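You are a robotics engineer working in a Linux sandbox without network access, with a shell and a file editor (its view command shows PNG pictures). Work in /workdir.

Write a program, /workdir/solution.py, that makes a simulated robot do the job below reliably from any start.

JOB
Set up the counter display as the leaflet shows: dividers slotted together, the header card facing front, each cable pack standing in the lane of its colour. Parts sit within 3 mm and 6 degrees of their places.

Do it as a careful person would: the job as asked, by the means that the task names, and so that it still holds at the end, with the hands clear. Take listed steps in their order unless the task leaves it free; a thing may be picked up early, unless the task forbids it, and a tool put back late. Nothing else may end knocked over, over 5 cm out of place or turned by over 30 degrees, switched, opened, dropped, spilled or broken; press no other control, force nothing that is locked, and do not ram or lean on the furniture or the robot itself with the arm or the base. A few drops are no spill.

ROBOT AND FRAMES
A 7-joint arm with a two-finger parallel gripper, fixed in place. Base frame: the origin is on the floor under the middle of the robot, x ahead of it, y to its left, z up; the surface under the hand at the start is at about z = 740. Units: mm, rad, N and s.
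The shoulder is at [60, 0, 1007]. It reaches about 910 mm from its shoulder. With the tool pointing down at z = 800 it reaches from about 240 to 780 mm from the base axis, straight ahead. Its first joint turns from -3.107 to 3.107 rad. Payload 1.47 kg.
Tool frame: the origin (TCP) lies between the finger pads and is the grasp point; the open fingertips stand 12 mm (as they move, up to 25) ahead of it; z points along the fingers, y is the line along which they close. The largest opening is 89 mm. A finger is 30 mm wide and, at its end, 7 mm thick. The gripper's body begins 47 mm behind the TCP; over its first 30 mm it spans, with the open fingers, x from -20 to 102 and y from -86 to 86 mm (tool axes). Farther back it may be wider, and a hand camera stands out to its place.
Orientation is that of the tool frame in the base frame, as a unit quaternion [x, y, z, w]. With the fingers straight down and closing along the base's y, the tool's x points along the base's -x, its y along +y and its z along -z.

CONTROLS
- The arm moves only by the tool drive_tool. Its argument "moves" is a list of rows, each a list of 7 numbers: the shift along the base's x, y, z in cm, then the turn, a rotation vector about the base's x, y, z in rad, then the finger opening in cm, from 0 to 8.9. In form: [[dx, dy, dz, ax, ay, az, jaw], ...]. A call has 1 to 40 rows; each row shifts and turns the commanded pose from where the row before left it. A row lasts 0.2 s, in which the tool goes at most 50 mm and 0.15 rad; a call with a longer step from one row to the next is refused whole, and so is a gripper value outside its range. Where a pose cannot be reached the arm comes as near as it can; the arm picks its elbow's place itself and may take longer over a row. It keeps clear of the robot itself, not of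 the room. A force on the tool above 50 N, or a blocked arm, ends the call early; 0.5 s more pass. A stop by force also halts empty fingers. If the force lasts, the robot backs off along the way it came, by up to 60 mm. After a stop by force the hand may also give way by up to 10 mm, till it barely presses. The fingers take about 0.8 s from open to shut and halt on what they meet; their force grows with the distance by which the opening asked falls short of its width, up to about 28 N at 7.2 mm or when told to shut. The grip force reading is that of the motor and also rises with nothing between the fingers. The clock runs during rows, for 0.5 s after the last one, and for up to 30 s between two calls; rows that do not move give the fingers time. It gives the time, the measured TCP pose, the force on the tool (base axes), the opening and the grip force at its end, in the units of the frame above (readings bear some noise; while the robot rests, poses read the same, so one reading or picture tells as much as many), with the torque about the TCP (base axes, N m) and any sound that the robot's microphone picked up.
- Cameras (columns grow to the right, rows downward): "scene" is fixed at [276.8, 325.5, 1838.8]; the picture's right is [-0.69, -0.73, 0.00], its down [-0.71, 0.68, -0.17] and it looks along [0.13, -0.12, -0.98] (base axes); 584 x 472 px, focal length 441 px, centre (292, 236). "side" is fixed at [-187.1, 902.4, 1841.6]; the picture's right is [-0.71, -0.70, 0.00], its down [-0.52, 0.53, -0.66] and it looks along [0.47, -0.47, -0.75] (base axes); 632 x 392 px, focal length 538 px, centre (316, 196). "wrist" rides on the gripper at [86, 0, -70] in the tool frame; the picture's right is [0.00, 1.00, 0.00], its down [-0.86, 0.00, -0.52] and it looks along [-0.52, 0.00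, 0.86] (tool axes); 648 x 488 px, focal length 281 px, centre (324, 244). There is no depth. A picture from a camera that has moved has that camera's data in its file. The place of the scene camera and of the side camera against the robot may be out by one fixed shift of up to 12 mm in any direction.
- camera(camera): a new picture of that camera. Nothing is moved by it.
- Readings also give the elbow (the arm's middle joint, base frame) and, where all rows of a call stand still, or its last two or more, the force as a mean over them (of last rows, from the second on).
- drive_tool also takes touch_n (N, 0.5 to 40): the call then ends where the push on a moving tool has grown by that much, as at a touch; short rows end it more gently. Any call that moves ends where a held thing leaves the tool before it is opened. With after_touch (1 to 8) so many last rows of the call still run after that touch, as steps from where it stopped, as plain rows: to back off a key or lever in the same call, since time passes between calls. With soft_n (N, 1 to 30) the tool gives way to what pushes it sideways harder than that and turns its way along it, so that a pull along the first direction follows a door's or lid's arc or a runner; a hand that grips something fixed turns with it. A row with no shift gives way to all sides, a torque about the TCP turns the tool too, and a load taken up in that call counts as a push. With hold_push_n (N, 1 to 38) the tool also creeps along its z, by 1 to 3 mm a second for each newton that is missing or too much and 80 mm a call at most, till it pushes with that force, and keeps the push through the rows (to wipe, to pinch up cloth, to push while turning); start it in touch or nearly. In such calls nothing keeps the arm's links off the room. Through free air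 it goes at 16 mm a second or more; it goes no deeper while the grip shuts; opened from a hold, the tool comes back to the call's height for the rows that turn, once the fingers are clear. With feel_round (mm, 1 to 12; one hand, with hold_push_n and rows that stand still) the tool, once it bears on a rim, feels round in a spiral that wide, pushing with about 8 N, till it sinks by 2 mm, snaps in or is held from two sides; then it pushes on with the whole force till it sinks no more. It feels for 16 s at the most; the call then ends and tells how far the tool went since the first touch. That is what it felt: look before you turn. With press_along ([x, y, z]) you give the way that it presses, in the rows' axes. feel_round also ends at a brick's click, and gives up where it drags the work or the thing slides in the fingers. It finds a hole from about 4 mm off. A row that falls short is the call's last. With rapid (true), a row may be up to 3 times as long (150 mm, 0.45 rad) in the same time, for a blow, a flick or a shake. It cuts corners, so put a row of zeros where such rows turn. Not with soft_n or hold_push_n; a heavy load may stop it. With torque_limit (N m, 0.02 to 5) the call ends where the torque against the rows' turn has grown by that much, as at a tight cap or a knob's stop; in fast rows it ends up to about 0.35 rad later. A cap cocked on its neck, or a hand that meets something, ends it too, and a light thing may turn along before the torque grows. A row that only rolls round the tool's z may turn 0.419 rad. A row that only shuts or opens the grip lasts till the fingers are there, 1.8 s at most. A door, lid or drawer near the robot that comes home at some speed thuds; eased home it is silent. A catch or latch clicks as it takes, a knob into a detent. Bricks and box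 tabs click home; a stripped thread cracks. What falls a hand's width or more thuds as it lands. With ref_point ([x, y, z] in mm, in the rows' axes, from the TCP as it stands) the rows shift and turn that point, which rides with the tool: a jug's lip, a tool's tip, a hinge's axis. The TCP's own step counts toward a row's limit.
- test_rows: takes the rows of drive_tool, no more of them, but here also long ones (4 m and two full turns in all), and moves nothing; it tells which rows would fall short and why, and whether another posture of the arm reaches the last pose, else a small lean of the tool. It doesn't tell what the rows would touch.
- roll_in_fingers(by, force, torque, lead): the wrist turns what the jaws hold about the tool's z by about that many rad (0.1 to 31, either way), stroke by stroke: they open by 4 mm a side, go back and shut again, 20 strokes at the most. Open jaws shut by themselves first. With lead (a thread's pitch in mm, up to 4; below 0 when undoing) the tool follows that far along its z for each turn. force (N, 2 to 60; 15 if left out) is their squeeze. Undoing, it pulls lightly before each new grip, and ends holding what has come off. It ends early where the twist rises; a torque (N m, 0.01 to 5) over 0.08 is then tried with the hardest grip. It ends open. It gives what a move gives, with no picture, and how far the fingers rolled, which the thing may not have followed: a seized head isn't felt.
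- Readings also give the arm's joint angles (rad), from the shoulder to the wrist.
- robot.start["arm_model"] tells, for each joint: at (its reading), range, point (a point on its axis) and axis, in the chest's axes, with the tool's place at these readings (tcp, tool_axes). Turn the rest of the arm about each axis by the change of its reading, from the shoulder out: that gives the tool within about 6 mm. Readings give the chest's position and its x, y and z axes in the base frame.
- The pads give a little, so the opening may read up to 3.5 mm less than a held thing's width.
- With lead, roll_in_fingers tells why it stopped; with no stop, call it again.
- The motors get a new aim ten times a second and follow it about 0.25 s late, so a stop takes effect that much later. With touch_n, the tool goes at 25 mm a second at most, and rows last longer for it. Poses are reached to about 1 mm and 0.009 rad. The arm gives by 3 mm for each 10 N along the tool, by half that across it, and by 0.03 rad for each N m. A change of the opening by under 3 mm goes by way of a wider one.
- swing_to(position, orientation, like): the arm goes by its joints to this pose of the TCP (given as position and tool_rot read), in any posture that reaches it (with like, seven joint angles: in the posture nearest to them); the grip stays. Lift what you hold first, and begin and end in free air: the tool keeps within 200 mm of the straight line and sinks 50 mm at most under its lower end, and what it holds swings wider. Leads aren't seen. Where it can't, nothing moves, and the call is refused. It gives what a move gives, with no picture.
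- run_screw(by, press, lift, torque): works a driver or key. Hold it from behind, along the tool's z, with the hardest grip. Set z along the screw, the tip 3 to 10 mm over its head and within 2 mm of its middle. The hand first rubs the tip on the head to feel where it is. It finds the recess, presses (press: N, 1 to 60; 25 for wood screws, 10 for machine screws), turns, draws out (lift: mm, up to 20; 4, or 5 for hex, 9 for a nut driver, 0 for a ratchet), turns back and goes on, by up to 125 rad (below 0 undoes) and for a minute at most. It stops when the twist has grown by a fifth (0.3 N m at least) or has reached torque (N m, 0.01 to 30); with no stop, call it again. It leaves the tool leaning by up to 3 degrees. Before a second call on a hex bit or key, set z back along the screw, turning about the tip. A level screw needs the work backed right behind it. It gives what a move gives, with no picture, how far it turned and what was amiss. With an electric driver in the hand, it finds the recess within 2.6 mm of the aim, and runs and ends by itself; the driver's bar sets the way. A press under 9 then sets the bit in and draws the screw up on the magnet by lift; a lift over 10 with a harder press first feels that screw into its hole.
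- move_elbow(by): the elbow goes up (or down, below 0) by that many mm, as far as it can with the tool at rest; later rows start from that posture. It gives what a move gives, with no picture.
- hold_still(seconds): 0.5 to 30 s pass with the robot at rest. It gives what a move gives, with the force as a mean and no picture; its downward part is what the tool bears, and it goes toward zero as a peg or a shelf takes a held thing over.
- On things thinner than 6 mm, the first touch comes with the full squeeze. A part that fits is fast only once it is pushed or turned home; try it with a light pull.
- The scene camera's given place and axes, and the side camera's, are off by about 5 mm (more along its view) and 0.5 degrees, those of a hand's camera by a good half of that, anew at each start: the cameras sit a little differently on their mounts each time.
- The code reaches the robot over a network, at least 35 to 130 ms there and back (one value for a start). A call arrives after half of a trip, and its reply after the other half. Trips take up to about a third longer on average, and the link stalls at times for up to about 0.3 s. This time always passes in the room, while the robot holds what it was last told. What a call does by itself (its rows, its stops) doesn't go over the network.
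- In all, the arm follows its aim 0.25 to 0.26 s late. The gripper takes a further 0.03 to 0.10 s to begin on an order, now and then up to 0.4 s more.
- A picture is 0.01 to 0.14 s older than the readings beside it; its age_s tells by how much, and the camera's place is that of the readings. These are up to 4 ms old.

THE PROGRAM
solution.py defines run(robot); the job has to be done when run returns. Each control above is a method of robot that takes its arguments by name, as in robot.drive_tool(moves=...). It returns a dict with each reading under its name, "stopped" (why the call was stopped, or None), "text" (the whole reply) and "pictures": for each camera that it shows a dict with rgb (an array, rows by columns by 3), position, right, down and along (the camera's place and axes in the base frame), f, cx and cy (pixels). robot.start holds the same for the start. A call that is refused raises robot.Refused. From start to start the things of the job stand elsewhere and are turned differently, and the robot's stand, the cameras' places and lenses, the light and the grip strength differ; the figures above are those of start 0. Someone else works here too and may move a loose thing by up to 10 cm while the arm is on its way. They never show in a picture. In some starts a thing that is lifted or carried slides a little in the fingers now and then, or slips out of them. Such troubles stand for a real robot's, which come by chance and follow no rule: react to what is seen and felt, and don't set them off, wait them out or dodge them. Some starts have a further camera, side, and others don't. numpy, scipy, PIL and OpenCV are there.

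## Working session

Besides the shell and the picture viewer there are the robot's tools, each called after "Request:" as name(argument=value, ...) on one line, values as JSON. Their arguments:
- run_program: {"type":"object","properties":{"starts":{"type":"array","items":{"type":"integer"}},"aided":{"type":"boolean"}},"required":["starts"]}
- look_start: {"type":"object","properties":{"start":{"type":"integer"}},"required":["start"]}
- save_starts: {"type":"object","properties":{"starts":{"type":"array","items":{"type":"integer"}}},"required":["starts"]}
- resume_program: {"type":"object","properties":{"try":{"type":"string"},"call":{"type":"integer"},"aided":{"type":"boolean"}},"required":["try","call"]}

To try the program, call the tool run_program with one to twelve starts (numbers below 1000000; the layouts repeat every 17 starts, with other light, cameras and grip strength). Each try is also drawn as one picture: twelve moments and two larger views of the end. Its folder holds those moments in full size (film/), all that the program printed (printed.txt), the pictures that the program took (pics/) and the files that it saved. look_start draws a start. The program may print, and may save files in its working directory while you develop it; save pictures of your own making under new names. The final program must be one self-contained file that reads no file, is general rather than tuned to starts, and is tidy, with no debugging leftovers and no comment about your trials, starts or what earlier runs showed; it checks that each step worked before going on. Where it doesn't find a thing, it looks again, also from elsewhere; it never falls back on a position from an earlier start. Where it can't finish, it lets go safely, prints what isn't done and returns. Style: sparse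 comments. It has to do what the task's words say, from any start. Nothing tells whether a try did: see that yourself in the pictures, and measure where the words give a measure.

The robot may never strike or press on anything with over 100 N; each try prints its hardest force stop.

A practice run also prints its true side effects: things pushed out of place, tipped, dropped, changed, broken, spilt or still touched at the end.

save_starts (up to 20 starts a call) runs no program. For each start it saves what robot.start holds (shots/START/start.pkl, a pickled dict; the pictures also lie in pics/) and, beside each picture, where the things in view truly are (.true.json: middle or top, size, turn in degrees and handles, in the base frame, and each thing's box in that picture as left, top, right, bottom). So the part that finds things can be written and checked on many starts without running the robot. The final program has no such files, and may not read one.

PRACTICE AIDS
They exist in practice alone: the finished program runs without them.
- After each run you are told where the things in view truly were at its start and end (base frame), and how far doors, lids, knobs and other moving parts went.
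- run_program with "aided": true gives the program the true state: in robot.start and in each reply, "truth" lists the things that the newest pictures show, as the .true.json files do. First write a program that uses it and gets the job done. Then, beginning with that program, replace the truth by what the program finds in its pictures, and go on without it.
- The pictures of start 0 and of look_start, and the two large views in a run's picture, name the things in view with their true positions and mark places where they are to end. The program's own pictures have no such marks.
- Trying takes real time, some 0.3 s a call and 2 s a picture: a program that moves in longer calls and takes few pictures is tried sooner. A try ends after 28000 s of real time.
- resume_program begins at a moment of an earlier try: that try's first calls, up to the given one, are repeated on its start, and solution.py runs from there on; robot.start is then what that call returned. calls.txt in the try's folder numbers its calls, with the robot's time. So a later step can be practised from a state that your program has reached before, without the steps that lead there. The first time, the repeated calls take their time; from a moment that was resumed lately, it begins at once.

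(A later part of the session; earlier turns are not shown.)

```bash
cd /workdir; cat dev/p3_sight.py
```

```text
# Sight: colour masks find a thing, then its model's outline is fitted to the picture.

TABLE_COLOUR = np.array([120.0, 114.0, 95.0])
HUES = {"red": (-16, 9), "orange": (11, 31), "yellow": (40, 60), "green": (64, 105), "blue": (200, 240)}
CONTRASTS = {"dark": (-0.5, -0.5, 0.87), "white": (0, 0, 0.6), "green": (-0.5, 1, -0.57), "red": (0.6, -0.63, 0),
             "orange": (0.6, -0.2, -0.52), "yellow": (0.35, 0.35, -0.86), "blue": (-0.55, 0, 0.7),
             "wood": (0.9, -0.3, -0.5), "brown": (0.8, 0.4, -1.49)}
CELL = 2.5
MAP = np.array([[CELL, 0, -400], [0, CELL, -850], [0, 0, 1]])
MAP_SIZE = (600, 800)
CELLS = np.dstack(np.meshgrid(*(np.arange(n) * CELL + MAP[k, 2] for k, n in enumerate(MAP_SIZE)), TABLE))


class Lens:
    """The wrist camera's place on the hand, as given and as measured, and its colour cast."""

    def __init__(self, picture, tool):
        axes = np.transpose([picture[name] for name in ("right", "down", "along")])
        self.given = inv(tool) @ frame(picture["position"], Rotation.from_matrix(axes).as_rotvec())
        self.mount = self.given
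        self.balance = np.ones(3)

    def aimed(self, target, heading, tilt, distance):
        """The tool pose that looks at a point."""
        T = hand((0, 0, 0), heading, tilt)
        return shifted(T, target - apply(T @ self.mount, (0, 0, distance)))

    def set_balance(self, views):
        ground = np.array([polar(r, a, TABLE) for r in range(380, 700, 15) for a in np.arange(-0.3, 1.2, 0.03)])
        seen = []
        for view in views:
            uv = view.pixels(ground)
            uv = uv[view.read(view.free, uv)].round().astype(int)
            seen.append(view.raw[uv[:, 1], uv[:, 0]])
        self.balance = TABLE_COLOUR / np.median(np.vstack(seen), axis=0)


class View:
    """A wrist picture with the tool pose at which it was taken."""

    def __init__(self, picture, tool, opening, lens):
        self.raw, self.tool, self.opening, self.lens = picture["rgb"], tool, opening, lens
        self.f, self.centre = picture["f"], np.array([picture["cx"], picture["cy"]]) - 0.5
        self.refresh()

    def refresh(self):
        """Marks the pixels that the hand does not cover."""
        free = np.ones(self.raw.shape[:2], np.uint8)
        for box in finger_boxes(self.opening):
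            self.cover(free, apply(self.tool, corners(box)), 0)
        if self.opening > 8:
            free = cv2.erode(free, np.ones((1, 19 if self.opening > 70 else 7), np.uint8))
        free[:2] = free[int(self.pixels((0, 0, -36), self.lens.mount)[1]):] = free[:, :2] = free[:, -2:] = 0
        self.free, self.masks, self.contrasts = free > 0, {}, {}

    @property
    def camera(self):
        return self.tool @ self.lens.mount

    def pixels(self, points, camera=None):
        local = apply(inv(self.camera if camera is None else camera), points)
        return self.f * local[..., :2] / np.maximum(local[..., 2:], 1.0) + self.centre

    def of_map(self, level):
        """The homography from the map, at some height above the table, to the picture."""
        K = np.array([[self.f, 0, self.centre[0]], [0, self.f, self.centre[1]], [0, 0, 1]])
        return K @ (inv(self.camera) @ frame((0, 0, TABLE + level)))[:3, [0, 1, 3]] @ MAP

    def cover(self, image, points, value):
        cv2.fillConvexPoly(image, cv2.convexHull(self.pixels(points).round().astype(np.int32)), value)

    def rays(self, uv):
        """Directions whose unit is the depth along the camera's axis."""
        flat = (uv - self.centre) / self.f
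        return np.concatenate([flat, np.ones_like(flat[..., :1])], -1) @ self.camera[:3, :3].T

    @staticmethod
    def read(image, uv):
        return map_coordinates(image, [uv[..., 1], uv[..., 0]], order=int(image.dtype != bool))

    def contrast(self, paint):
        if paint not in self.contrasts:
            self.contrasts[paint] = (self.raw @ (self.lens.balance * CONTRASTS[paint])).astype(np.float32)
        return self.contrasts[paint]

    def mask(self, paint):
        if paint not in self.masks:
            rgb = cv2.GaussianBlur((self.raw * self.lens.balance).astype(np.float32), (0, 0), 0.6)
            hue, saturation, value = cv2.split(cv2.cvtColor(rgb, cv2.COLOR_RGB2HSV))
            warmth = -rgb @ np.array(CONTRASTS["dark"], np.float32)
            if paint == "dark":
                mask = (warmth < 0.08 * value + 3) & (saturation * value < 0.3 * value + 8) & (value < 175)
            elif paint == "white":
                mask = (warmth < 0.21 * value) & (saturation < 0.2) & (value > np.where(warmth > 0.05 * value, 85, 165))
            elif paint == "table":
                mask = (hue > 36) & (hue < 62) & (saturation > 0.15) & (saturation < 0.34)
            elif paint == "any":
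                mask = ~self.mask("table")
            elif paint == "wood":
                mask = (hue > 27) & (hue < 41.5) & (saturation > 0.24) & (saturation < 0.45)
            elif paint == "brown":
                mask = (hue > 27) & (hue < 42) & (saturation > 0.34) & (saturation < 0.52)
            else:
                (low, high), least = HUES[paint], 0.3 if paint == "blue" else 0.4
                mask = ((hue - low) % 360 < high - low) & (saturation > least) & (value > 25)
            self.masks[paint] = mask
        return self.masks[paint]


@dataclass
class Edges:
    """Model points matched to pixels, their edges' directions, and those of all points tried."""
    points: np.ndarray
    uv: np.ndarray
    normal: np.ndarray
    ways: np.ndarray
    tried: np.ndarray


def outline(view, thing, pose, others, reach):
    """Which model points lie on a thing's visible outline, with their pixels and outward normals."""
    kind, eye = thing.kind, view.camera[:3, 3]
    world = apply(pose, kind.points)
    uv = view.pixels(world)
    along = view.pixels(apply(pose, kind.points + kind.ways)) - uv
    scale = np.linalg.norm(along, axis=1, keepdims=True) + 1e-9
    normal = along[:, ::-1] * (1, -1) / scale
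    ahead, behind = (np.isfinite(first_hit(kind.skin, pose, eye, view.rays(uv + side * normal)))
                     for side in (0.25, -0.25))
    normal[ahead] *= -1
    keep = (ahead != behind) & (scale[:, 0] > 0.15) & (kind.face is None or apply(inv(pose), eye)[1] < -25)
    keep &= (kind.points[:, 2] > kind.clear_above) | (pose[2, 2] < 0.95)
    probes = uv[:, None] + normal[:, None] * np.array([-2.0, 0.0, 2.0, reach / 2 + 1])[:, None]
    keep &= view.read(view.free, probes).all(1)
    keep = np.flatnonzero(keep)
    depth = apply(inv(view.camera), world)[:, 2:]
    for other in others:
        if len(keep) and (kind, other.kind) != (LABEL, STAND):
            hit = first_hit(other.kind.boxes, other.pose, eye, view.rays(probes[keep]))
            hidden = hit < (np.inf if other.paint == thing.paint else depth[keep])
            keep = keep[~hidden.any(1)]
    return keep, uv[keep], normal[keep]


def match(view, thing, pose, others, reach):
    """Where the picture's edges lie beside the outline."""
    others = [other for other in others if other is not thing]
    if thing.kind is CARD and apply(inv(pose), view.camera[:3, 3])[1] > 25:
        thing = Thing(CARD_BACK, "brown", pose)
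    tried, uv, normal = outline(view, thing, pose, others, reach)
    steps = np.arange(-reach - 2.5, reach + 2.6, 0.5)
    line = uv[:, None] + normal[:, None] * steps[:, None]
    image, tangent = view.contrast(thing.paint), normal[:, None, ::-1] * (1, -1)
    profile = np.mean([view.read(image, line + side * tangent) for side in (-1, 0, 1)], axis=0)
    fall = profile[:, 2:-6] - profile[:, 6:-2]
    inside, free = view.read(view.mask(thing.paint), line), view.read(view.free, line)
    valid = (inside[:, :-8] | inside[:, 2:-6]) & free[:, :-8] & free[:, 8:]
    if thing.paint != "white":
        valid &= ~inside[:, 8:]
    steps = steps[4:-4]
    peak = (fall[:, 1:-1] >= fall[:, :-2]) & (fall[:, 1:-1] > fall[:, 2:]) & valid[:, 1:-1]
    score = np.where(peak, fall[:, 1:-1] * np.exp(-(steps[1:-1] / reach) ** 2), 0)
    best, rows = score.argmax(1) + 1, np.arange(len(uv))
    a, b, c = (fall[rows, best + k] for k in (-1, 0, 1))
    found = (score[rows, best - 1] > 0) & (b > 6)
    offset = steps[best] + 0.25 * (a - c) / np.minimum(a - 2 * b + c, -1e-6)
    return Edges(thing.kind.points[tried[found]], (uv + offset[:, None] * normal)[found], normal[found],
                 thing.kind.ways[tried[found]], thing.kind.ways[tried])


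def match_all(view, thing, pose, others, reach):
    """The same for a thing together with the labels and dividers that ride on it."""
    parts = []
    for member in (thing, *(rider for rider in thing.riders if rider.kind in (LABEL, LONG, SHORT))):
        offset = inv(thing.pose) @ member.pose
        edges = match(view, member, pose @ offset, others, reach)
        turn = np.abs(offset[:3, :3]).round().T
        parts.append((apply(offset, edges.points), edges.uv, edges.normal, edges.ways @ turn, edges.tried @ turn))
    return Edges(*map(np.concatenate, zip(*parts)))


def misfit(view, edges, pose, camera=None):
    return ((view.pixels(apply(pose, edges.points), camera) - edges.uv) * edges.normal).sum(1)


def solve(errors, x, scale):
    """Robust least squares on outline errors; the unknowns are in units of their expected size."""
    for _ in range(4):
        parts = errors(x)
        now = np.concatenate(parts)
        trust = np.concatenate([np.full(len(part), min(1.0, 60 / (len(part) + 1))) for part in parts])
        weight = trust / (scale ** 2 + now ** 2)
        slopes = np.array([(np.concatenate(errors(x + 1e-3 * unit)) - now) / 1e-3 for unit in np.eye(len(x))])
        x = x - np.linalg.solve((slopes * weight) @ slopes.T + np.eye(len(x)), slopes @ (weight * now) + x)
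    return x


def fit(views, thing, others, slack, reaches=(8, 4, 2, 2)):
    """A thing's pose from its outline, and the share of the outline that agrees.

    `slack` is how far each of its three shifts and turns may be from the pose it has.
    """
    pivot = thing.kind.pivot

    def posed(x):
        return thing.pose @ pivot @ frame(*(x * slack).reshape(2, 3)) @ inv(pivot)

    def errors(x):
        pose = posed(x)
        return [misfit(view, edges, pose) for view, edges in zip(views, found)]

    x, slack = np.zeros(6), np.array(slack, float)
    views = [view for view in views if view.read(view.free, view.pixels(thing.hull)).any()] or views[:1]
    for reach in reaches:
        found = [match_all(view, thing, posed(x), others, reach) for view in views]
        x = solve(errors, x, reach / 4)
    agree = sum(edges.ways[np.abs(error) < 1.2].sum(0) for edges, error in zip(found, errors(x)))
    tried = sum(edges.tried.sum(0) for edges in found)
    each_way = [3 * a / b for a, b in zip(agree[:2], tried[:2]) if b >= 25 and thing.kind is STAND]
    return posed(x), min([agree.sum() / max(tried.sum(), 20), *each_way])


def fit_from(views, thing, others, slack, starts, **options):
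    """The best of the fits that begin at several poses."""
    others = [other for other in others if other is not thing]
    fits = [fit(views, Thing(thing.kind, thing.paint, pose), others, slack, **options) for pose in starts]
    return max(fits, key=lambda result: result[1])


def calibrate(lens, views, stand):
    """Finds the camera's true place on the hand from views of the stand at several headings."""
    slack = np.concatenate([[5, 5, 0.7, 0.002, 0.002, 0.05], [3] * 3 + [0.006] * 3,
                            ([0.5] * 3 + [0.001] * 3) * len(views)])
    start = stand.pose

    def frames(x):
        return [frame(*part) for part in (x * slack).reshape(-1, 2, 3)]

    def errors(x):
        moved, mount, *noise = frames(x)
        return [misfit(view, edges, start @ moved, view.tool @ off @ lens.given @ mount)
                for view, edges, off in zip(views, found, noise)]

    x = np.zeros(len(slack))
    for reach in (12, 6, 3, 2):
        found = [match_all(view, stand, stand.pose, [], reach) for view in views]
        x = solve(errors, x, reach / 4)
        moved, mount = frames(x)[:2]
        stand.move(start @ moved)
        lens.mount = lens.given @ mount
        for view in views:
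            view.refresh()


LEVELS = {STAND: (4, 40), RACK: (12, 24), CARD: (45, 70, 95, 173), PACK: (12, 45, 78)}


def footprints(views, kind, paint):
    """Map of the table: how surely something of this paint and height stands on each cell."""
    votes, total = np.zeros((2, *MAP_SIZE[::-1]), np.float32)
    for view in views:
        hiding = [view.mask(colour) for colour in (["white"] if kind is RACK else HUES) if colour != paint]
        known = (view.free & (view.mask(paint) | ~np.any(hiding, axis=0))).astype(np.float32)
        layers = np.dstack([view.mask(paint) * known + 1 - known, known, np.ones_like(known)])
        warped = [cv2.warpPerspective(layers, np.linalg.inv(view.of_map(level)), MAP_SIZE) for level in LEVELS[kind]]
        weight = np.mean(warped, axis=0)[..., 1] * np.min(warped, axis=0)[..., 2]
        if kind is CARD:
            votes, total = np.maximum(votes, np.min(warped, axis=0)[..., 0] * weight), np.float32(1)
        else:
            votes, total = votes + np.min(warped, axis=0)[..., 0] * weight, total + weight
    return votes / np.maximum(total, 0.9)


def peaks(ground, kind, others, count):
    """Poses within the arm's reach at which a kind's ground plan suits a map, with their scores, best first."""
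    length, width = kind.size[0] / 2, max(kind.size[1] / 2, 2.5)
    span = np.arange(-int((length + width + 14) / CELL), int((length + width + 14) / CELL) + 1) * CELL
    u, v = np.meshgrid(span, span)
    best, yaws = np.full((2, *ground.shape), -1, np.float32)
    for yaw in np.arange(0, np.pi, min(0.2, max(5, width / 8) / length)):
        a, b = np.abs(u * np.cos(yaw) + v * np.sin(yaw)) - length, np.abs(v * np.cos(yaw) - u * np.sin(yaw)) - width
        core, sides, ends = (a < 0) & (b < 0), (a < 0) & (b > 4) & (b < 12), (b < 0) & (a > 3) & (a < 14)
        kernel = core / core.sum() - 0.6 * sides / sides.sum() - 0.4 * ends / ends.sum()
        score = cv2.filter2D(ground.astype(np.float32), -1, kernel.astype(np.float32))
        yaws[score > best] = yaw
        best = np.maximum(best, score)

    def rule_out(pose, size, along, across):
        local = np.abs(apply(inv(pose), CELLS))
        best[(local[..., 0] < size[0] / 2 + along) & (local[..., 1] < size[1] / 2 + across)] = -1

    best[np.abs(radius(CELLS.T).T - 530) > (500 if kind is LEAFLET else 370)] = -1
    for other in others:
        rule_out(other.pose, other.kind.size, 10, 10)
    found = []
    while len(found) < count and best.max() > 0.12:
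        at = np.unravel_index(best.argmax(), best.shape)
        found.append((float(best[at]), upright(*CELLS[at][:2], TABLE + kind.foot, yaws[at])))
        rule_out(found[-1][1], kind.size, 0.6 * length, 0.6 * width + 12)
    return found


def sightings(views, kind, paint, others):
    """Rough poses of upright things of one kind, with scores; dividers are expected along the rack's grooves."""
    if kind in (LONG, SHORT):
        spots = grid(range(-70, 71, 14), GROOVES[RACK], [0]) if kind is SHORT else grid([0], range(-70, 71, 10), [0])
        return [(0.35, rack.pose @ frame(spot)) for rack in others if rack.kind is RACK for spot in spots]
    return peaks(footprints(views, kind, paint), kind, others, 4)


ON_TABLE = (6, 6, 0, 0, 0, 0.1)


def search(views, kind, paint, others):
    """The things of one kind that some views show apart from the others, with scores, surest first."""
    fitted, found = [], []
    for score, pose in sightings(views, kind, paint, others):
        if all(other.gap(pose[None, :3, 3] + 30 * UP) > 0 or other.kind in (RACK, HOLDER) for other in others):
            starts = [pose, pose @ HALF_TURN] if kind is CARD else [pose]
            pose, share = fit_from(views, Thing(kind, paint, pose), others, ON_TABLE, starts)
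            fitted.append((score if kind is STAND else score * share, Thing(kind, paint, pose)))
    for score, thing in sorted(fitted, key=lambda item: -item[0]):
        if all(other.gap(thing.hull) > 3 for _, other in found):
            found.append((score, thing))
    return found


def read_labels(views, pose):
    """The colours of the four labels on a stand's front wall, and how clear the faintest is."""
    patch = grid(range(-20, 21, 4), [FRONT], range(16, 36, 4))
    shares = np.zeros((len(LANES), len(COLOURS)))
    for view in views:
        if apply(inv(pose), view.camera[:3, 3])[1] < -80:
            uv = view.pixels(apply(pose, patch + np.outer(LANES, (1, 0, 0))[:, None]))
            shares += np.transpose([view.read(view.mask(colour) & view.free, uv).mean(1) for colour in COLOURS])
    lanes, colours = linear_sum_assignment(-shares)
    return [COLOURS[k] for k in colours], shares[lanes, colours].min()


def bare_table(views, things):
    """Map of the table top, apart from where unknown things stand on it."""
    def disc(size):
        return cv2.getStructuringElement(cv2.MORPH_ELLIPSE, (size, size))

    bare = np.any([view.read(view.mask("table") & view.free, view.pixels(CELLS)) for view in views], axis=0)
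    for thing in things:
        bare |= (np.abs(apply(inv(thing.pose), CELLS)[..., :2]) < np.array(thing.kind.size[:2]) / 2 + 12).all(-1)
    bare = cv2.morphologyEx(cv2.medianBlur(bare.astype(np.uint8), 9), cv2.MORPH_OPEN, disc(17))
    regions = cv2.connectedComponents(cv2.morphologyEx(bare, cv2.MORPH_CLOSE, disc(25)))[1]
    return regions == np.bincount(regions[regions > 0]).argmax()


def leaflets(table, things):
    """The leaflet, if there is a patch of its size in the table's map; it leans away from the robot."""
    rim = cv2.convexHull(CELLS[table][:, :2].astype(np.float32))
    return [Thing(LEAFLET, "white", max(pose, pose @ HALF_TURN, key=lambda T: T[:3, 1] @ (T[:3, 3] - SHOULDER)))
            for score, pose in peaks(~table, LEAFLET, things, 3)
            if score > 0.38 and cv2.pointPolygonTest(rim, pose[:2, 3], True) > -30]


def table_points(table, spacing, room):
    """A grid of points on the table that keep some room to its edges."""
    inside = CELL * cv2.distanceTransform(table.astype(np.uint8), cv2.DIST_L2, 3) > room
    return CELLS[::spacing, ::spacing][inside[::spacing, ::spacing]]


def measure(views, thing, others):
    """Fits a thing that should be near the pose it has; one with a level face stays level."""
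    upward = np.abs(thing.pose[2, :3])
    slack = np.array([3, 3, 3, 0.03, 0.03, 0.03])
    if upward.max() > np.cos(rad(4)):
        slack = np.concatenate([4 - 3.7 * upward.round(), 0.06 * upward.round()])
        if thing.kind.foot and upward[1] < 0.5:
            slack[3:] += 0.015 * (1 - upward.round()) * (1, 0, 1)
    return fit(views, thing, others, slack)


def settled(kind, pose):
    """The pose with a face lying on the table, a floor or a rack if it is nearly that; else the pose itself."""
    on_edge = kind.foot and abs(pose[2, 1]) < 0.5
    levels = [kind.levelled(pose, height) for height in ([FLOOR] if on_edge else [0, FLOOR, 24, 40])]
    return min([*levels, pose], key=lambda T: np.abs(apply(T - pose, kind.hull)[:, 2]).max() + 3 * (T is pose))


def righted(views, thing, pose):
    """Of a new pose and that upside down, the one whose marks show better; in doubt, the likelier after a fall."""
    def dips(view, pose):
        uv = view.pixels(apply(pose, kind.marks + grid((-1.2, 0, 1.2), [0], [0])[:, None, None]))
        level = view.read(view.contrast(thing.paint), uv)
        shown = view.read(view.free, uv).all(1) & view.read(view.mask(thing.paint), uv[:, 1:]).all(1)
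        return ((level[:, 1:].min(1) - level[:, 0]) * shown).mean(1).max()

    def merit(pose):
        lengthwise = pose[:3, 0] @ thing.pose[:3, 0] if kind is CARD else 0
        return max(np.mean([dips(view, pose) for view in views]), 0) + 5 * (pose[2, 2] + lengthwise)

    kind = thing.kind
    return pose if kind.marks is None else max(pose, kind.turned(pose, 0, np.pi, 0), key=merit)


def clues(view, thing, others, table):
    """How far each pixel is from paint of the thing that nothing else explains, and where it may be hidden."""
    hidden, explained = np.zeros((2, *view.free.shape), np.uint8)
    alike = {"white": ("white", *HUES), "green": ("white", "wood", "orange", "yellow")}.get(thing.paint, [thing.paint])
    for other in others:
        for box in other.kind.boxes:
            view.cover(explained if other.paint in alike else hidden, apply(other.pose, corners(box)), 1)
    explained = cv2.dilate(explained, np.ones((5, 5), np.uint8)) > 0
    if thing.kind is not PACK:
        inland = cv2.erode(table.astype(np.uint8), np.ones((7, 7), np.uint8))
        explained |= cv2.warpPerspective(inland, view.of_map(0), view.free.shape[::-1]) == 0
    own = view.mask(thing.paint) | (thing.kind is CARD and view.mask("brown") | view.mask("white"))
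    own = cv2.morphologyEx(own.astype(np.uint8), cv2.MORPH_CLOSE, np.ones((7, 7), np.uint8))
    distance = cv2.distanceTransform((~((own > 0) & view.free & ~explained)).astype(np.uint8), cv2.DIST_L2, 3)
    return distance, (hidden > 0) | explained | np.any([view.mask(colour) for colour in HUES], axis=0)


def locate(views, thing, others, table, within=np.inf):
    """Finds a part in any attitude, within some distance of where it was; gives its pose and how sure that is."""
    kind, chance = thing.kind, np.random.default_rng(0)
    seen = [(view, *clues(view, thing, others, table)) for view in views]
    probes = kind.points[chance.choice(len(kind.points), 60, replace=False)] - kind.pivot[:3, 3]

    def support(points, blur):
        total = count = 0
        for view, distance, hidden in seen:
            uv = np.clip(view.pixels(points), 0, np.array(hidden.shape[::-1]) - 1).round().astype(int)
            at = uv[..., 1], uv[..., 0]
            total = total + view.free[at] * np.maximum(1 - distance[at] / blur, hidden[at] - 1.0)
            count = count + view.free[at]
        return total / np.maximum(count, 2.5)

    def anneal(middles):
        turns = Rotation.from_quat(chance.normal(size=(len(middles), 4)))
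        for spread in np.geomspace(1, 0.05, 26):
            offsets = probes @ turns.as_matrix().transpose(0, 2, 1)
            middles[:, 2] = np.maximum(middles[:, 2], TABLE - offsets[..., 2].min(1))
            edge, beyond = (support(middles[:, None] + points, 1.5 + 10 * spread).mean(1)
                            for points in (offsets, 1.2 * offsets[:, :30]))
            best = np.resize(np.argsort(0.4 * beyond - edge)[:25], 300)
            noise = spread * chance.normal(size=(2, 300, 3)) * chance.random((300, 1))
            noise[:, :25] = 0
            middles = middles[best] + (8 + kind.size[2] / 10) * noise[0]
            turns = Rotation.from_rotvec(0.3 * noise[1]) * turns[best]
        return frame(middles[0], turns[0].as_rotvec()) @ inv(kind.pivot)

    def judged(pose):
        sides = [pose, kind.turned(pose, 0, 0, np.pi)] if kind is CARD else [pose]
        pose, share = fit_from(views, thing, others, (6, 6, 6, 0.2, 0.2, 0.2), sides, reaches=(10, 6, 3, 2, 2))
        score = np.sqrt(share * max(support(apply(pose @ kind.pivot, probes), 2).mean(), 0))
        return score * (1 if settled(kind, pose) is pose else 1.1), pose

    ground = table_points(table, 3, 0)
    ground = ground[np.linalg.norm((ground - thing.middle)[:, :2], axis=1) < within]
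    voxels = (ground[:, None] + np.arange(2, 130, 9)[:, None] * UP).reshape(-1, 3)
    votes, found = support(voxels, 4), [judged(thing.pose)]
    for _ in range(5):
        likely = np.flatnonzero(votes >= 0.6 * votes.max(initial=1e-3))
        if len(likely):
            found.append(judged(anneal(voxels[chance.choice(likely, 2500)])))
            middle = (found[-1][1] @ kind.pivot)[:3, 3]
            votes[np.linalg.norm(voxels - middle, axis=1) < kind.size[0] / 2 + 30] *= 0.7
    lengthwise = UP if kind is PACK else np.array([1.0, 0, 0])
    for turns in ([(0, np.pi / 2, 0), (0, np.pi, 0)], np.outer(rad(range(30, 181, 30)), lengthwise)):
        pose = max(found, key=lambda result: result[0])[1]
        found += [judged(kind.turned(pose, *turn)) for turn in turns]
    score, pose = max(found, key=lambda result: result[0])
    pose = measure(views, replace(thing, pose=settled(kind, pose)), others)[0]
    return righted(views, thing, pose), score
```

```bash
cd /workdir; cat dev/z_debug.py; cat dev/lib8.py dev/lib13.py dev/t15.py dev/ed.py; cat dev/replay.py; ls runs | tail -30; nproc; free -g
```

```text
import pickle, time, traceback
np.set_printoptions(precision=1, suppress=True, linewidth=200)
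TR = []; LOG = []; ST = {}; MINI = []
OPT = dict(drops={}, most=4, steps=None, cap=1100, drag=0, moved=0, again=0, late=22, wall=1800, stand=0)
class Cut(BaseException): pass
def tr(*x): TR.append(f"{len(LOG)} " + ' '.join(f'{v:.2f}' if isinstance(v, float) else str(v) for v in x))
SN = {}
def snap():
    i = ST.pop('snap', 0)
    if i:
        j = ST['job']; rep = LOG[i - 1][2]
        SN[i] = dict(pic=rep['pictures']['wrist'], truth=rep.get('truth'), pose=j.arm.pose, opening=j.arm.opening, mount=j.lens.mount, given=j.lens.given, balance=j.lens.balance, things=[(t.kind.name, t.paint, j.arm.pose @ j.hold if h else t.pose.copy(), h) for t in j.things for h in [bool(j.plan) and t is j.plan.part]])
class Rec:
    def __init__(s, r): s.r, s.start, s.Refused = r, r.start, r.Refused
    def __getattr__(s, n):
        def f(**k):
            snap(); fake = False
            if len(LOG) > OPT['cap'] or time.time() - ST['t0'] > OPT['wall']: raise Cut
            if n == 'swing_to' and ST.get('drop') is not None:
                a = ST['job'].arm; way = np.array(k['position']) - a.pose[:3, 3]; c = max(int(np.linalg.norm(way) / 22), 1)
                if ST['drop'] < c: n_, k = 'drive_tool', dict(moves=[[*map(float, way / c / 10), 0, 0, 0, a.jaw / 10]] * c); return getattr(s, n_)(**k)
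                ST['drop'] -= c
            if n == 'drive_tool' and ST.get('drop') is not None:
                m = k['moves']
                if ST['drop'] < len(m):
                    d = ST['drop']; w = ST['job'].arm.opening / 10 + 0.5
                    k = dict(moves=m[:d] + [[*r[:6], w] for r in m[d:d + 3]]); fake = True; ST['drop'] = None
                else: ST['drop'] -= len(m)
            try: rep = getattr(s.r, n)(**k)
            except s.r.Refused as e: LOG.append((n, k, str(e))); tr('REFUSED', str(e)[:200]); raise
            if fake:
                rep = dict(s.r.drive_tool(moves=[[0, 0, 0, 0, 0, 0, m[0][6]]])); rep['stopped'] = 'practice: the held thing left the tool'
            LOG.append((n, k, rep)); j = ST['job']
            MINI.append(dict(i=len(LOG), n=n, k=k, r={a: b for a, b in rep.items() if a not in ('pictures', 'text')}, aim=j.arm.aim, hold=j.hold if j.plan else None, stand=j.stand and j.stand.pose, plan=ST.get('cur') and (ST['cur'].place.name, ST['cur'].goal, ST['cur'].part.pose, ST['cur'].grip.tool, ST.get('var'))))
            if n == 'camera': ST['snap'] = len(LOG)
            if rep.get('truth'): ST['truth'] = rep['truth']
            if rep.get('stopped'): tr('   stop:', rep['stopped'][:60], np.array(rep['contact_force']), np.array(rep['position']))
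            if 'feel_round' in k: tr('  FEEL', [l for l in rep['text'].split('\n') if 'feel' in l or 'felt' in l][:2])
            return rep
        return f
def deg6(T): t = twist(T); return np.concatenate([t[:3], np.degrees(t[3:])])
def spy(owner, name, say, before=None):
    old = owner[name] if isinstance(owner, dict) else getattr(owner, name)
    def new(*a, **k):
        if before: before(*a, **k)
        ST['d'] = ST.get('d', 0) + (name in ('fit_from', 'search', 'locate'))
        try: r = old(*a, **k)
        finally: ST['d'] -= name in ('fit_from', 'search', 'locate')
        if not ST['d'] and say: say(r, *a, **k)
        return r
    if isinstance(owner, dict): owner[name] = new
    else: setattr(owner, name, new)
def _fit(r, views, thing, *a, **k): tr('  fit', thing, float(r[1]), deg6(inv(thing.pose) @ r[0]))
def _loc(a, goal):
    j = ST['job']; return deg6(inv(goal @ j.hold) @ a.pose @ j.hold) if j.plan else deg6(inv(goal) @ a.pose)
def _state(t):
    c = [q for q in ST.get('truth') or [] if q['name'] == str(t)]; q = min(c, key=lambda q: np.linalg.norm(q['centre'] - t.middle), default=None)
    return (t.middle, 'up', (t.pose[2, :3] * 100).round(), 'TRUE', *((q['centre'] - t.middle, q['tilt']) if q else ()))
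def _tilt(T): return round(np.degrees(np.arccos(np.clip(-T[2, 2], -1, 1))))
def _carry(j, goal):
    p = OPT['drops'].get(j.plan.part.kind.name, 0) if id(j.plan.part) not in ST else OPT['again']
    if ST.get('n', 0) < OPT['most'] and ST['rng'].random() < p:
        ST[id(j.plan.part)] = 1; ST['n'] = ST.get('n', 0) + 1; ST['drop'] = int(ST['rng'].integers(3, OPT['late'])); tr('INJECT', ST['drop'])
def _plan(j, p):
    ST['cur'] = p; ST['var'] = ST['rng'].integers(0, 12, 4)
    if p.final and p.part.standing and ('m', id(p.part)) not in ST and ST['rng'].random() < OPT['moved']:
        ST['m', id(p.part)] = 1
        for _ in range(50):
            a = ST['rng'].random() * 6.3; T = shifted(p.part.pose, ST['rng'].uniform(10, 100) * np.array([np.cos(a), np.sin(a), 0])) @ upright(0, 0, 0, ST['rng'].normal() * .3)
            if p.part.kind is PACK and min(t.gap(apply(T, PACK.hull)) for t in j.things if t is not p.part) > 15: tr('BELIEF', (T - p.part.pose)[:2, 3]); p.part.pose = T; break
    if p.final and 'stand' not in ST and ST['rng'].random() < OPT['stand']:
        for _ in range(80):
            a = ST['rng'].random() * 6.3; T = shifted(j.stand.pose, ST['rng'].uniform(10, 100) * np.array([np.cos(a), np.sin(a), 0])) @ upright(0, 0, 0, ST['rng'].normal() * .2)
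            if radius(T[:3, 3]) > 380 and min(t.gap(apply(T, STAND.hull)) for t in j.things if t is not j.stand and t not in j.stand.riders) > 15: tr('BELIEF STAND', (T - j.stand.pose)[:2, 3]); j.stand.move(T); ST['stand'] = 1; break
    tr('PLAN', p.place.name or 'aside ' + (p.place.base.kind.name if p.place.base else 'table'), '|', p.part, p.part.middle.round(), 'tilts', _tilt(p.pick), _tilt(p.drop), 'w', p.grip.width, 'to', (p.goal @ p.part.kind.pivot)[:3, 3].round(), p.goal[2, :3].round())
_detour = detour
def detour(part, homes, things, table, chain, failed):
    if part.lying and ('d', id(part)) not in ST:
        ST['d', id(part)] = 1
        if ST['rng'].random() < OPT['drag'] and (p := choose(perches(part, things, table)[-1], [part], presses(part), things, chain, failed)): tr('FORCED DRAG'); return p
    t0 = time.process_time(); p = _detour(part, homes, things, table, chain, failed); tr('detour' if p else 'NOPLAN', part, time.process_time() - t0); return p
_steps = steps
def steps(*a): s = _steps(*a); return [s[k] for k in OPT['steps']] if OPT['steps'] else s
G = globals()
spy(G, 'fit', _fit); spy(G, 'fit_from', _fit)
spy(G, 'search', lambda r, v, kind, paint, *a: tr('search', kind.name, paint, [(round(float(s), 2), *t.middle[:2].round().astype(int).tolist()) for s, t in r]))
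spy(G, 'calibrate', lambda r, lens, v, st: tr('calib', lens.mount[:3, 3], st.pose[:3, 3], 'labels', read_labels(v[:4], st.pose)[1]))
spy(G, 'locate', lambda r, v, t, *a: tr('LOCATE', t, len(v), float(r[1]), *_state(replace(t, pose=r[0]))))
spy(Job, 'move', None, _plan)
spy(Arm, 'press_along', lambda r, a, s: tr('  DRAGGED', s, a.pose[:3, 3], a.force))
spy(Arm, 'trim', lambda r, a, goal, *x: tr('  trim', _loc(a, goal)))
spy(Arm, 'feel_down', lambda r, a, goal, *x: tr('  down' if r else '  CATCH', _loc(a, goal), a.force, (a.torque * 100).round()))
spy(Job, 'grasp', lambda r, j, p: tr('  held', j.arm.opening, deg6(inv(p.pick) @ j.arm.pose)))
spy(Job, 'carry', lambda r, j, g: (ST.update(drop=None), tr('  carried', round(j.plan.part.kind.lowest(j.arm.pose @ j.hold) - TABLE))), _carry)
spy(Job, 'release', None, lambda j: tr('  seated', deg6(inv(j.plan.goal) @ j.arm.pose @ j.hold), 'w', j.arm.opening))
spy(Job, 'review', lambda r, j, s: [tr('REVIEW', t, *_state(t)) for t in j.loose if not t.standing])
spy(Job, 'inspect', lambda r, j, pl: [tr('INSPECT', p.name, bool(p.part), min((deg6(inv(p.pose(s) @ p.kind.pivot) @ t.pose @ p.kind.pivot) for s in p.turns), key=lambda e: abs(e[5]))) for p, t in ST['pl']], lambda j, pl: ST.update(pl=[(p, p.part) for p in pl]))
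spy(Job, '__init__', lambda r, j, *a: ST.update(job=j))
_print = print
def print(*a): tr('PRINT', *a); _print(*a)
_run = run
def run(robot):
    ST['t0'] = t0 = time.time(); ST['rng'] = np.random.default_rng(int(robot.start['pictures']['wrist']['rgb'].sum()))
    try: _run(Rec(robot))
    except Cut: print('CUT OFF')
    except BaseException: print(traceback.format_exc()[-700:])
    tr('time', time.time() - t0, time.process_time())
    open('trace.txt', 'w').write('\n'.join(TR) + '\n')
    pickle.dump(MINI, open('mini.pkl', 'wb'))
    snap(); pickle.dump((dict(robot.start), LOG, SN), open('rec.pkl', 'wb'))
"""offline planner on a recorded layout: scene(d) -> things, table, chain"""
exec(open('/workdir/dev/surv.py').read())
def scene(d):
    c=f'/tmp/sc_{d}.pkl'
    if not os.path.exists(c):
        V,th,T=survey(d); start=record(d)[0]
        for kind,paint,count in NEEDED:
            f=[t for s,t in search(V,kind,paint,th)[:count]]; th+=f
            if kind is CARD: th.append(Thing(HOLDER,'wood',f[0].pose))
        tb=bare_table(V,th); th+=leaflets(tb,th)
        pickle.dump(([(t.kind.name,t.paint,t.pose) for t in th],tb,{k:v for k,v in start.items() if k!='pictures'}),open(c,'wb'))
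    th,tb,start=pickle.load(open(c,'rb')); th=[Thing(BY[k],p,T) for k,p,T in th]; th[0].riders=th[1:5]
    return th,tb,Chain(start,frame(start['position'],Rotation.from_quat(start['tool_rot']).as_rotvec()))
def tilt(T): return round(np.degrees(np.arccos(np.clip(-T[2,2],-1,1))))
def aside(part,th,table,chain):
    homes=[p for st in steps(th[0],COLOURS) for p in st]
    p=detour(part,homes,th,table,chain,[])
    if p: a=tilt(p.pick); part.pose=p.goal; return f' [aside {p.place.base.kind.name if p.place.base else "table"} w{p.grip.width} {a}>{tilt(p.drop)}]'
exec(open('/workdir/dev/lib8.py').read())
def name(p):
    b=p.place.base.kind.name[:4] if p.place.base else 'tab'
    return f"[{'DRAG' if not p.grip.width else 'w%d'%p.grip.width} {b} {'xyz'[np.abs(p.goal[2,:3]).argmax()]} {tilt(p.pick)}>{tilt(p.drop)}]"
def rescue(part,th,table,chain,homes):
    out=''; t0=time.time()
    for _ in range(5):
        p=choose(homes,[part],top_grips(part.kind),th,chain,[])
        if p: return f'OK {out} {name(p)} {time.time()-t0:.0f}s'
        p=detour(part,homes,th,table,chain,[])
        if not p: break
        out+=name(p); part.pose=p.goal; part.barred=()
    return f'FAIL {out} {time.time()-t0:.0f}s'
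def prepare(th,kind,rng):
    """puts earlier parts in place; gives the part and its homes"""
    S=steps(th[0],COLOURS); i={LONG:0,SHORT:1,CARD:2}.get(kind) if kind is not PACK else rng.integers(3,5)
    done=[p for s in S[:i] for p in s]+list(rng.permutation(S[i])[:rng.integers(len(S[i]))]); used=[]
    for p in done:
        t=next(t for t in th if p.takes(t) and t not in used); t.pose=p.pose(); used.append(t)
    homes=[p for p in S[i] if p not in done]
    return rng.choice([t for t in th if t not in used and homes[0].takes(t)]),homes
"""t15.py RUN CALL kind [barred]: offline rescue from a recorded state"""
exec(open('/workdir/dev/lib13.py').read())
d,c,kind=sys.argv[1],int(sys.argv[2]),{'l':LONG,'s':SHORT,'p':PACK,'c':CARD}[sys.argv[3]]
_,table,chain=scene(d); SN=replay(d); th=state(SN[min(k for k in SN if k>c)])[1]
part=min([t for t in th if t.kind is kind and not t.standing],key=lambda t:np.linalg.norm(t.middle-th[0].middle)); part.barred=tuple(map(int,sys.argv[4:]))
homes=[p for s in steps(th[0],COLOURS) for p in s if p.takes(part)]
print(d,part.middle.round(),deg6(inv(th[0].pose)@part.pose@kind.pivot).round(),rescue(part,th,table,chain,homes))
def sub(p,*pairs):
    p='/workdir/dev/'+p; s=open(p).read()
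    for a,b in pairs:
        assert s.count(a)==1,(p,a,s.count(a)); s=s.replace(a,b)
    open(p,'w').write(s)
"""replay(dir, upto): runs the try's own solution.py on its recorded replies; SN[call] = snapshots after each stand/part fit"""
import pickle,sys,os,copy,glob; sys.path.insert(0,'/workdir')
from mont import mont
def record(d): return pickle.load(open(glob.glob(f'/workdir/runs/{d}')[0]+'/rec.pkl','rb'))
def replay(d): return record(d)[2]
def deg6(T): t = twist(T); return np.concatenate([t[:3], np.degrees(t[3:])])
exec(open('/workdir/dev/load.py').read())
BY={k.name:k for k in globals().copy().values() if isinstance(k,Kind)}
def state(s):
    lens=Lens(s['pic'],s['pose']); lens.mount,lens.given,lens.balance=s['mount'],s['given'],s['balance']
    return View(s['pic'],s['pose'],s['opening'],lens),[Thing(BY[k],p,T) for k,p,T,h in s['things']]
def show(SN,calls,cols=2,sc=1,out='/tmp/a.png',reach=2):
    ims=[]
    for c in calls:
        v,th=state(SN[c]); ims.append(draw(v,[t for t in th if t.paint!='wood'],th,reach,sc))
    mont(ims,out,cols,1)
def near(SN,c): return max(k for k in SN if k<=c)
def crops(items,cols=2,out='/tmp/a.png',size=(320,250),sc=2):
    """items: (dir, call, (x,y))"""
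    ims=[]; last=None
    for d,c,(x,y) in items:
        if d!=last: SN=replay(d); last=d
        v,th=state(SN[near(SN,c)]); im=draw(v,[t for t in th if t.paint!='wood'],th,2,sc); ims.append(im[int(sc*y):int(sc*(y+size[1])),int(sc*x):int(sc*(x+size[0]))])
    mont(ims,out,cols,1)
def wire(v,pose,boxes,sc,im,col=(255,0,255)):
    for b in boxes:
        c=corners(b)
        for i in range(8):
            for j in range(i):
                if (c[i]!=c[j]).sum()==1:
                    p=((v.pixels(apply(pose,c[[i,j]]))+.5)*sc-.5).round().astype(int); cv2.line(im,tuple(p[0]),tuple(p[1]),col,1)
def around(v,point,size=(200,150),sc=2,wires=()):
    im=cv2.resize((255*np.clip(v.raw*v.lens.balance/255,0,1)**.8).astype(np.uint8),None,fx=sc,fy=sc,interpolation=cv2.INTER_CUBIC)
    for t in wires: wire(v,t.pose,t.kind.boxes,sc,im)
    x,y=np.clip(v.pixels(np.array(point,float))-np.array(size)/2,0,np.array([648,488])-size).astype(int)
    return im[y*sc:(y+size[1])*sc,x*sc:(x+size[0])*sc]
026_start199
026_start200
026_start201
026_start202
026_start203
026_start204
027_start205
027_start206
027_start207
027_start208
027_start209
027_start210
027_start211
027_start212
027_start213
027_start214
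027_start215
027_start216
028_start217
028_start218
028_start219
028_start220
028_start221
028_start222
028_start223
028_start224
028_start225
028_start226
028_start227
028_start228
2
               total        used        free      shared  buff/cache   available
Mem:               3           0           3           0           0           3
Swap:              0           0           0
```

```bash
cd /workdir; cat dev/surv.py dev/load.py dev/tr.sh; ls /tmp/sc_* /tmp/cards 2>/dev/null | head -40; for s in 217 218 220; do echo == $s; grep -E "INJECT|LOCATE|PLAN|PRINT" runs/028_start$s/trace.txt | grep -A8 INJECT | head -10 | cut -c1-170; done; du -sh runs
```

```text
"""surveys() -> (name, views, things(stand+labels), truth list)"""
exec(open('/workdir/dev/replay.py').read())
def survey(d):
    cache=f'/tmp/sv_{d}.pkl'
    if not os.path.exists(cache):
        if d<'009':
            log,T=pickle.load(open(f'/workdir/runs/{d}/log.pkl','rb')); lens,V,S,C,st,*_=boot(log); tr=[l['truth'] for l in log if l['tag']=='survey']
            R=[(l['pic'],l['pose'],l['opening']) for l in log if l['tag']=='survey']; sp=st.pose
        else:
            SN=replay(d); ks=sorted(SN); k1=[k for k in ks if len(SN[k]['things'])>5][0]; v,th=state(SN[k1]); lens=v.lens; sp=th[0].pose
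            ks=[k for k in ks if k<=k1]; ks=ks[:7]+ks[-7:]; R=[(SN[k]['pic'],SN[k]['pose'],SN[k]['opening']) for k in ks]; tr=[SN[k]['truth'] for k in ks]
        T={}
        for x in tr:
            for t in x or []: T[t['name'],tuple(t['centre'])]=t
        pickle.dump((R,lens.mount,lens.given,lens.balance,sp,list(T.values())),open(cache,'wb'))
    R,m,g,b,sp,T=pickle.load(open(cache,'rb')); lens=Lens(R[0][0],R[0][1]); lens.mount,lens.given,lens.balance=m,g,b
    st=Thing(STAND,'dark',sp); st.riders=[Thing(LABEL,c,sp@frame((x,FRONT,0))) for x,c in zip(LANES,COLOURS)]
    return [View(*r,lens) for r in R],[st,*st.riders],T
ALL=[p.split('/')[-1] for p in sorted(glob.glob('/workdir/runs/007_*')+glob.glob('/workdir/runs/01[2-9]_*')) if p[-11:] not in ('013_start23','007_start26','012_start23','012_start28','012_start37','012_start46')]
import pickle,glob,sys,time; sys.path.insert(0,'/workdir')
from mont import mont
for _f in sorted(glob.glob('/workdir/dev/p[1-9]_*.py')): exec(compile(open(_f).read(),_f,'exec'))
np.set_printoptions(precision=2,suppress=True,linewidth=200)
KINDS={'display stand':(STAND,'dark'),'long divider':(LONG,'white'),'short divider':(SHORT,'white'),'header card':(CARD,'green'),**{c+' cable pack':(PACK,c) for c in COLOURS}}
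def true_thing(t):
    k,p=KINDS[t['name']]; return Thing(k,p,upright(*t['centre'][:2],t['foot_top_z'][0],rad(t['yaw'])))
def draw(view,things,others=None,reach=2,sc=1):
    im=cv2.resize((255*np.clip(view.raw*view.lens.balance/255,0,1)**.8).astype(np.uint8),None,fx=sc,fy=sc,interpolation=cv2.INTER_CUBIC)
    for t in things:
        _,uv,_=outline(view,t,t.pose,others or things,reach)
        for q in uv: cv2.circle(im,tuple(((q+.5)*sc-.5).round().astype(int)),0,(255,0,255),-1)
        for q in match(view,t,t.pose,others or things,reach).uv: cv2.circle(im,tuple(((q+.5)*sc-.5).round().astype(int)),0,(0,255,0),-1)
    return im
def boot(log,mode=0):
    if mode:
        P=[frame(l['pic']['position'],Rotation.from_matrix(np.transpose([l['pic'][n] for n in ('right','down','along')])).as_rotvec()) for l in log]
        x=np.linalg.lstsq(np.vstack([np.hstack([l['pose'][:3,:3],np.eye(3)]) for l in log]),np.hstack([p[:3,3]-l['pose'][:3,3] for p,l in zip(P,log)]),rcond=None)[0]
        M=frame(x[:3],np.mean([turn_of(inv(l['pose'])@p) for p,l in zip(P,log)],0))
        log=[dict(l,pose=between(l['pose'],shifted(p,-x[3:])@inv(M),mode)) for p,l in zip(P,log)]
    lens=Lens(log[0]['pic'],log[0]['pose']); V=[View(l['pic'],l['pose'],l['opening'],lens) for l in log]
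    S=[v for v,l in zip(V,log) if l['tag']=='survey']; C=[v for v,l in zip(V,log) if l['tag']=='stand']; lens.set_balance(S)
    R=search(S,STAND,'dark',[],3); st=R[0][1]
    L=[read_labels(C,st.pose@upright(0,0,0,t))[1] for t in (0,np.pi)]; k=int(np.argmax(L)); st.pose=st.pose@upright(0,0,0,k*np.pi)
    st.riders=[Thing(LABEL,c,st.pose@frame((x,-49.75,0))) for x,c in zip(LANES,COLOURS)]
    calibrate(lens,C+S,st); [v.refresh() for v in V]
    return lens,V,S,C,st,R,L,k
#!/bin/sh
# tr.sh RUN FROM TO [all]
P="fit |search|calib|trim|down|carried|FEEL|detour|INJECT|practice"; [ -n "$4" ] && P="search|calib"
grep -vE "$P" /workdir/runs/$1/trace.txt | awk -v a=$2 -v b=$3 '$1>=a && $1<=b' | sed -e 's/stopped in row [0-9]*: //; s/the force on the tool changed by as much a*/touch/; s/ divider//g; s/  */ /g; s/Trying again: //' | cut -c1-160
/tmp/sc_014_start19.pkl
/tmp/sc_014_start23.pkl
/tmp/sc_014_start33.pkl
/tmp/sc_014_start37.pkl
/tmp/sc_014_start44.pkl
/tmp/sc_015_start40.pkl
/tmp/sc_015_start52.pkl
/tmp/sc_015_start55.pkl
/tmp/sc_015_start56.pkl
/tmp/sc_015_start58.pkl
/tmp/sc_015_start59.pkl
/tmp/sc_015_start62.pkl
/tmp/sc_015_start63.pkl
/tmp/sc_015_start64.pkl
/tmp/sc_015_start65.pkl
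/tmp/sc_016_start68.pkl
/tmp/sc_016_start70.pkl
/tmp/sc_016_start71.pkl
/tmp/sc_016_start75.pkl
/tmp/sc_017_start87.pkl
/tmp/sc_017_start92.pkl
/tmp/sc_017_start97.pkl
/tmp/sc_018_start102.pkl
/tmp/sc_018_start104.pkl
/tmp/sc_018_start106.pkl
/tmp/sc_018_start108.pkl
/tmp/sc_018_start109.pkl
/tmp/sc_018_start110.pkl
/tmp/sc_018_start112.pkl
/tmp/sc_018_start113.pkl

/tmp/cards:
102.pkl
104.pkl
106.pkl
108.pkl
109.pkl
110.pkl
112.pkl
113.pkl
== 217
101 INJECT 17
105 PRINT Trying again: the part slipped out.
125 LOCATE header card 4 0.71 [574.5  76.8 767.8] up [ 2. 95. 30.] TRUE [ 2.5 -1.8 -0.8] 73
141 LOCATE header card 4 0.75 [575.2  75.5 768.5] up [ 1. 96. 29.] TRUE [ 1.8 -0.5 -1.5] 73
141 PLAN aside table | header card [575.  76. 768.] tilts 20 31 w 0 to [801.  -7. 742.] [-0.  1. -0.]
165 LOCATE header card 4 0.81 [767.6   8.3 743.6] up [  1. 100.   2.] TRUE [-0.6 -1.3 -2.6] 90
181 LOCATE header card 4 0.90 [768.8   7.5 741.7] up [  0. 100.   0.] TRUE [-1.8 -0.5 -0.7] 90
181 PLAN aside table | header card [769.   7. 742.] tilts 20 20 w 0 to [779. -52. 742.] [0. 1. 0.]
204 PLAN aside table | header card [780. -49. 742.] tilts 20 20 w 0 to [ 790. -108.  742.] [0. 1. 0.]
== 218
152 INJECT 16
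156 PRINT Trying again: the part slipped out.
176 LOCATE header card 4 0.65 [514.8 130.9 825.2] up [21. 97. 10.] TRUE [-1.8 -0.9  0.8] 85
192 LOCATE header card 4 0.71 [514.7 129.4 825.7] up [21. 97. 10.] TRUE [-1.7  0.6  0.3] 85
192 PLAN header card | header card [515. 129. 826.] tilts 88 20 w 3 to [527. 254. 832.] [0. 0. 1.]
202 PRINT Trying again: the hand met something near the header card.
219 PLAN aside table | header card [514. 130. 825.] tilts 0 13 w 0 to [739.  48. 742.] [ 0.  1. -0.]
242 LOCATE red cable pack 4 0.19 [534.5   2.1 756.7] up [ 77.   6. -63.] TRUE [-2.5  4.9 13.3] 71
257 LOCATE red cable pack 11 0.22 [534.3  -0.6 771.1] up [ 95.   5. -32.] TRUE [-2.3  7.6 -1.1] 71
== 220
102 INJECT 5
104 PRINT Trying again: the part slipped out.
124 LOCATE header card 4 0.72 [613.  437.2 769.8] up [-3. 96. 27.] TRUE [-0.   0.8 -1.8] 74
140 LOCATE header card 4 0.78 [612.3 437.8 769.4] up [-3. 96. 27.] TRUE [ 0.7  0.2 -1.4] 74
140 PLAN aside table | header card [612. 438. 769.] tilts 20 36 w 0 to [725. 479. 742.] [ 0.  1. -0.]
163 LOCATE header card 4 0.91 [678.1 461.2 741.7] up [  0. 100.   0.] TRUE [ 0.9  0.8 -0.7] 90
179 LOCATE header card 4 0.95 [677.9 461.7 742.1] up [ -0. 100.   0.] TRUE [ 1.1  0.3 -1.1] 90
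179 PLAN aside table | header card [678. 462. 742.] tilts 20 20 w 0 to [632. 500. 742.] [-0.  1.  0.]
202 LOCATE header card 4 0.86 [726.9 483.1 743.3] up [  1. 100.  -1.] TRUE [ 1.1  0.9 -2.3] 90
6.2G	runs
```

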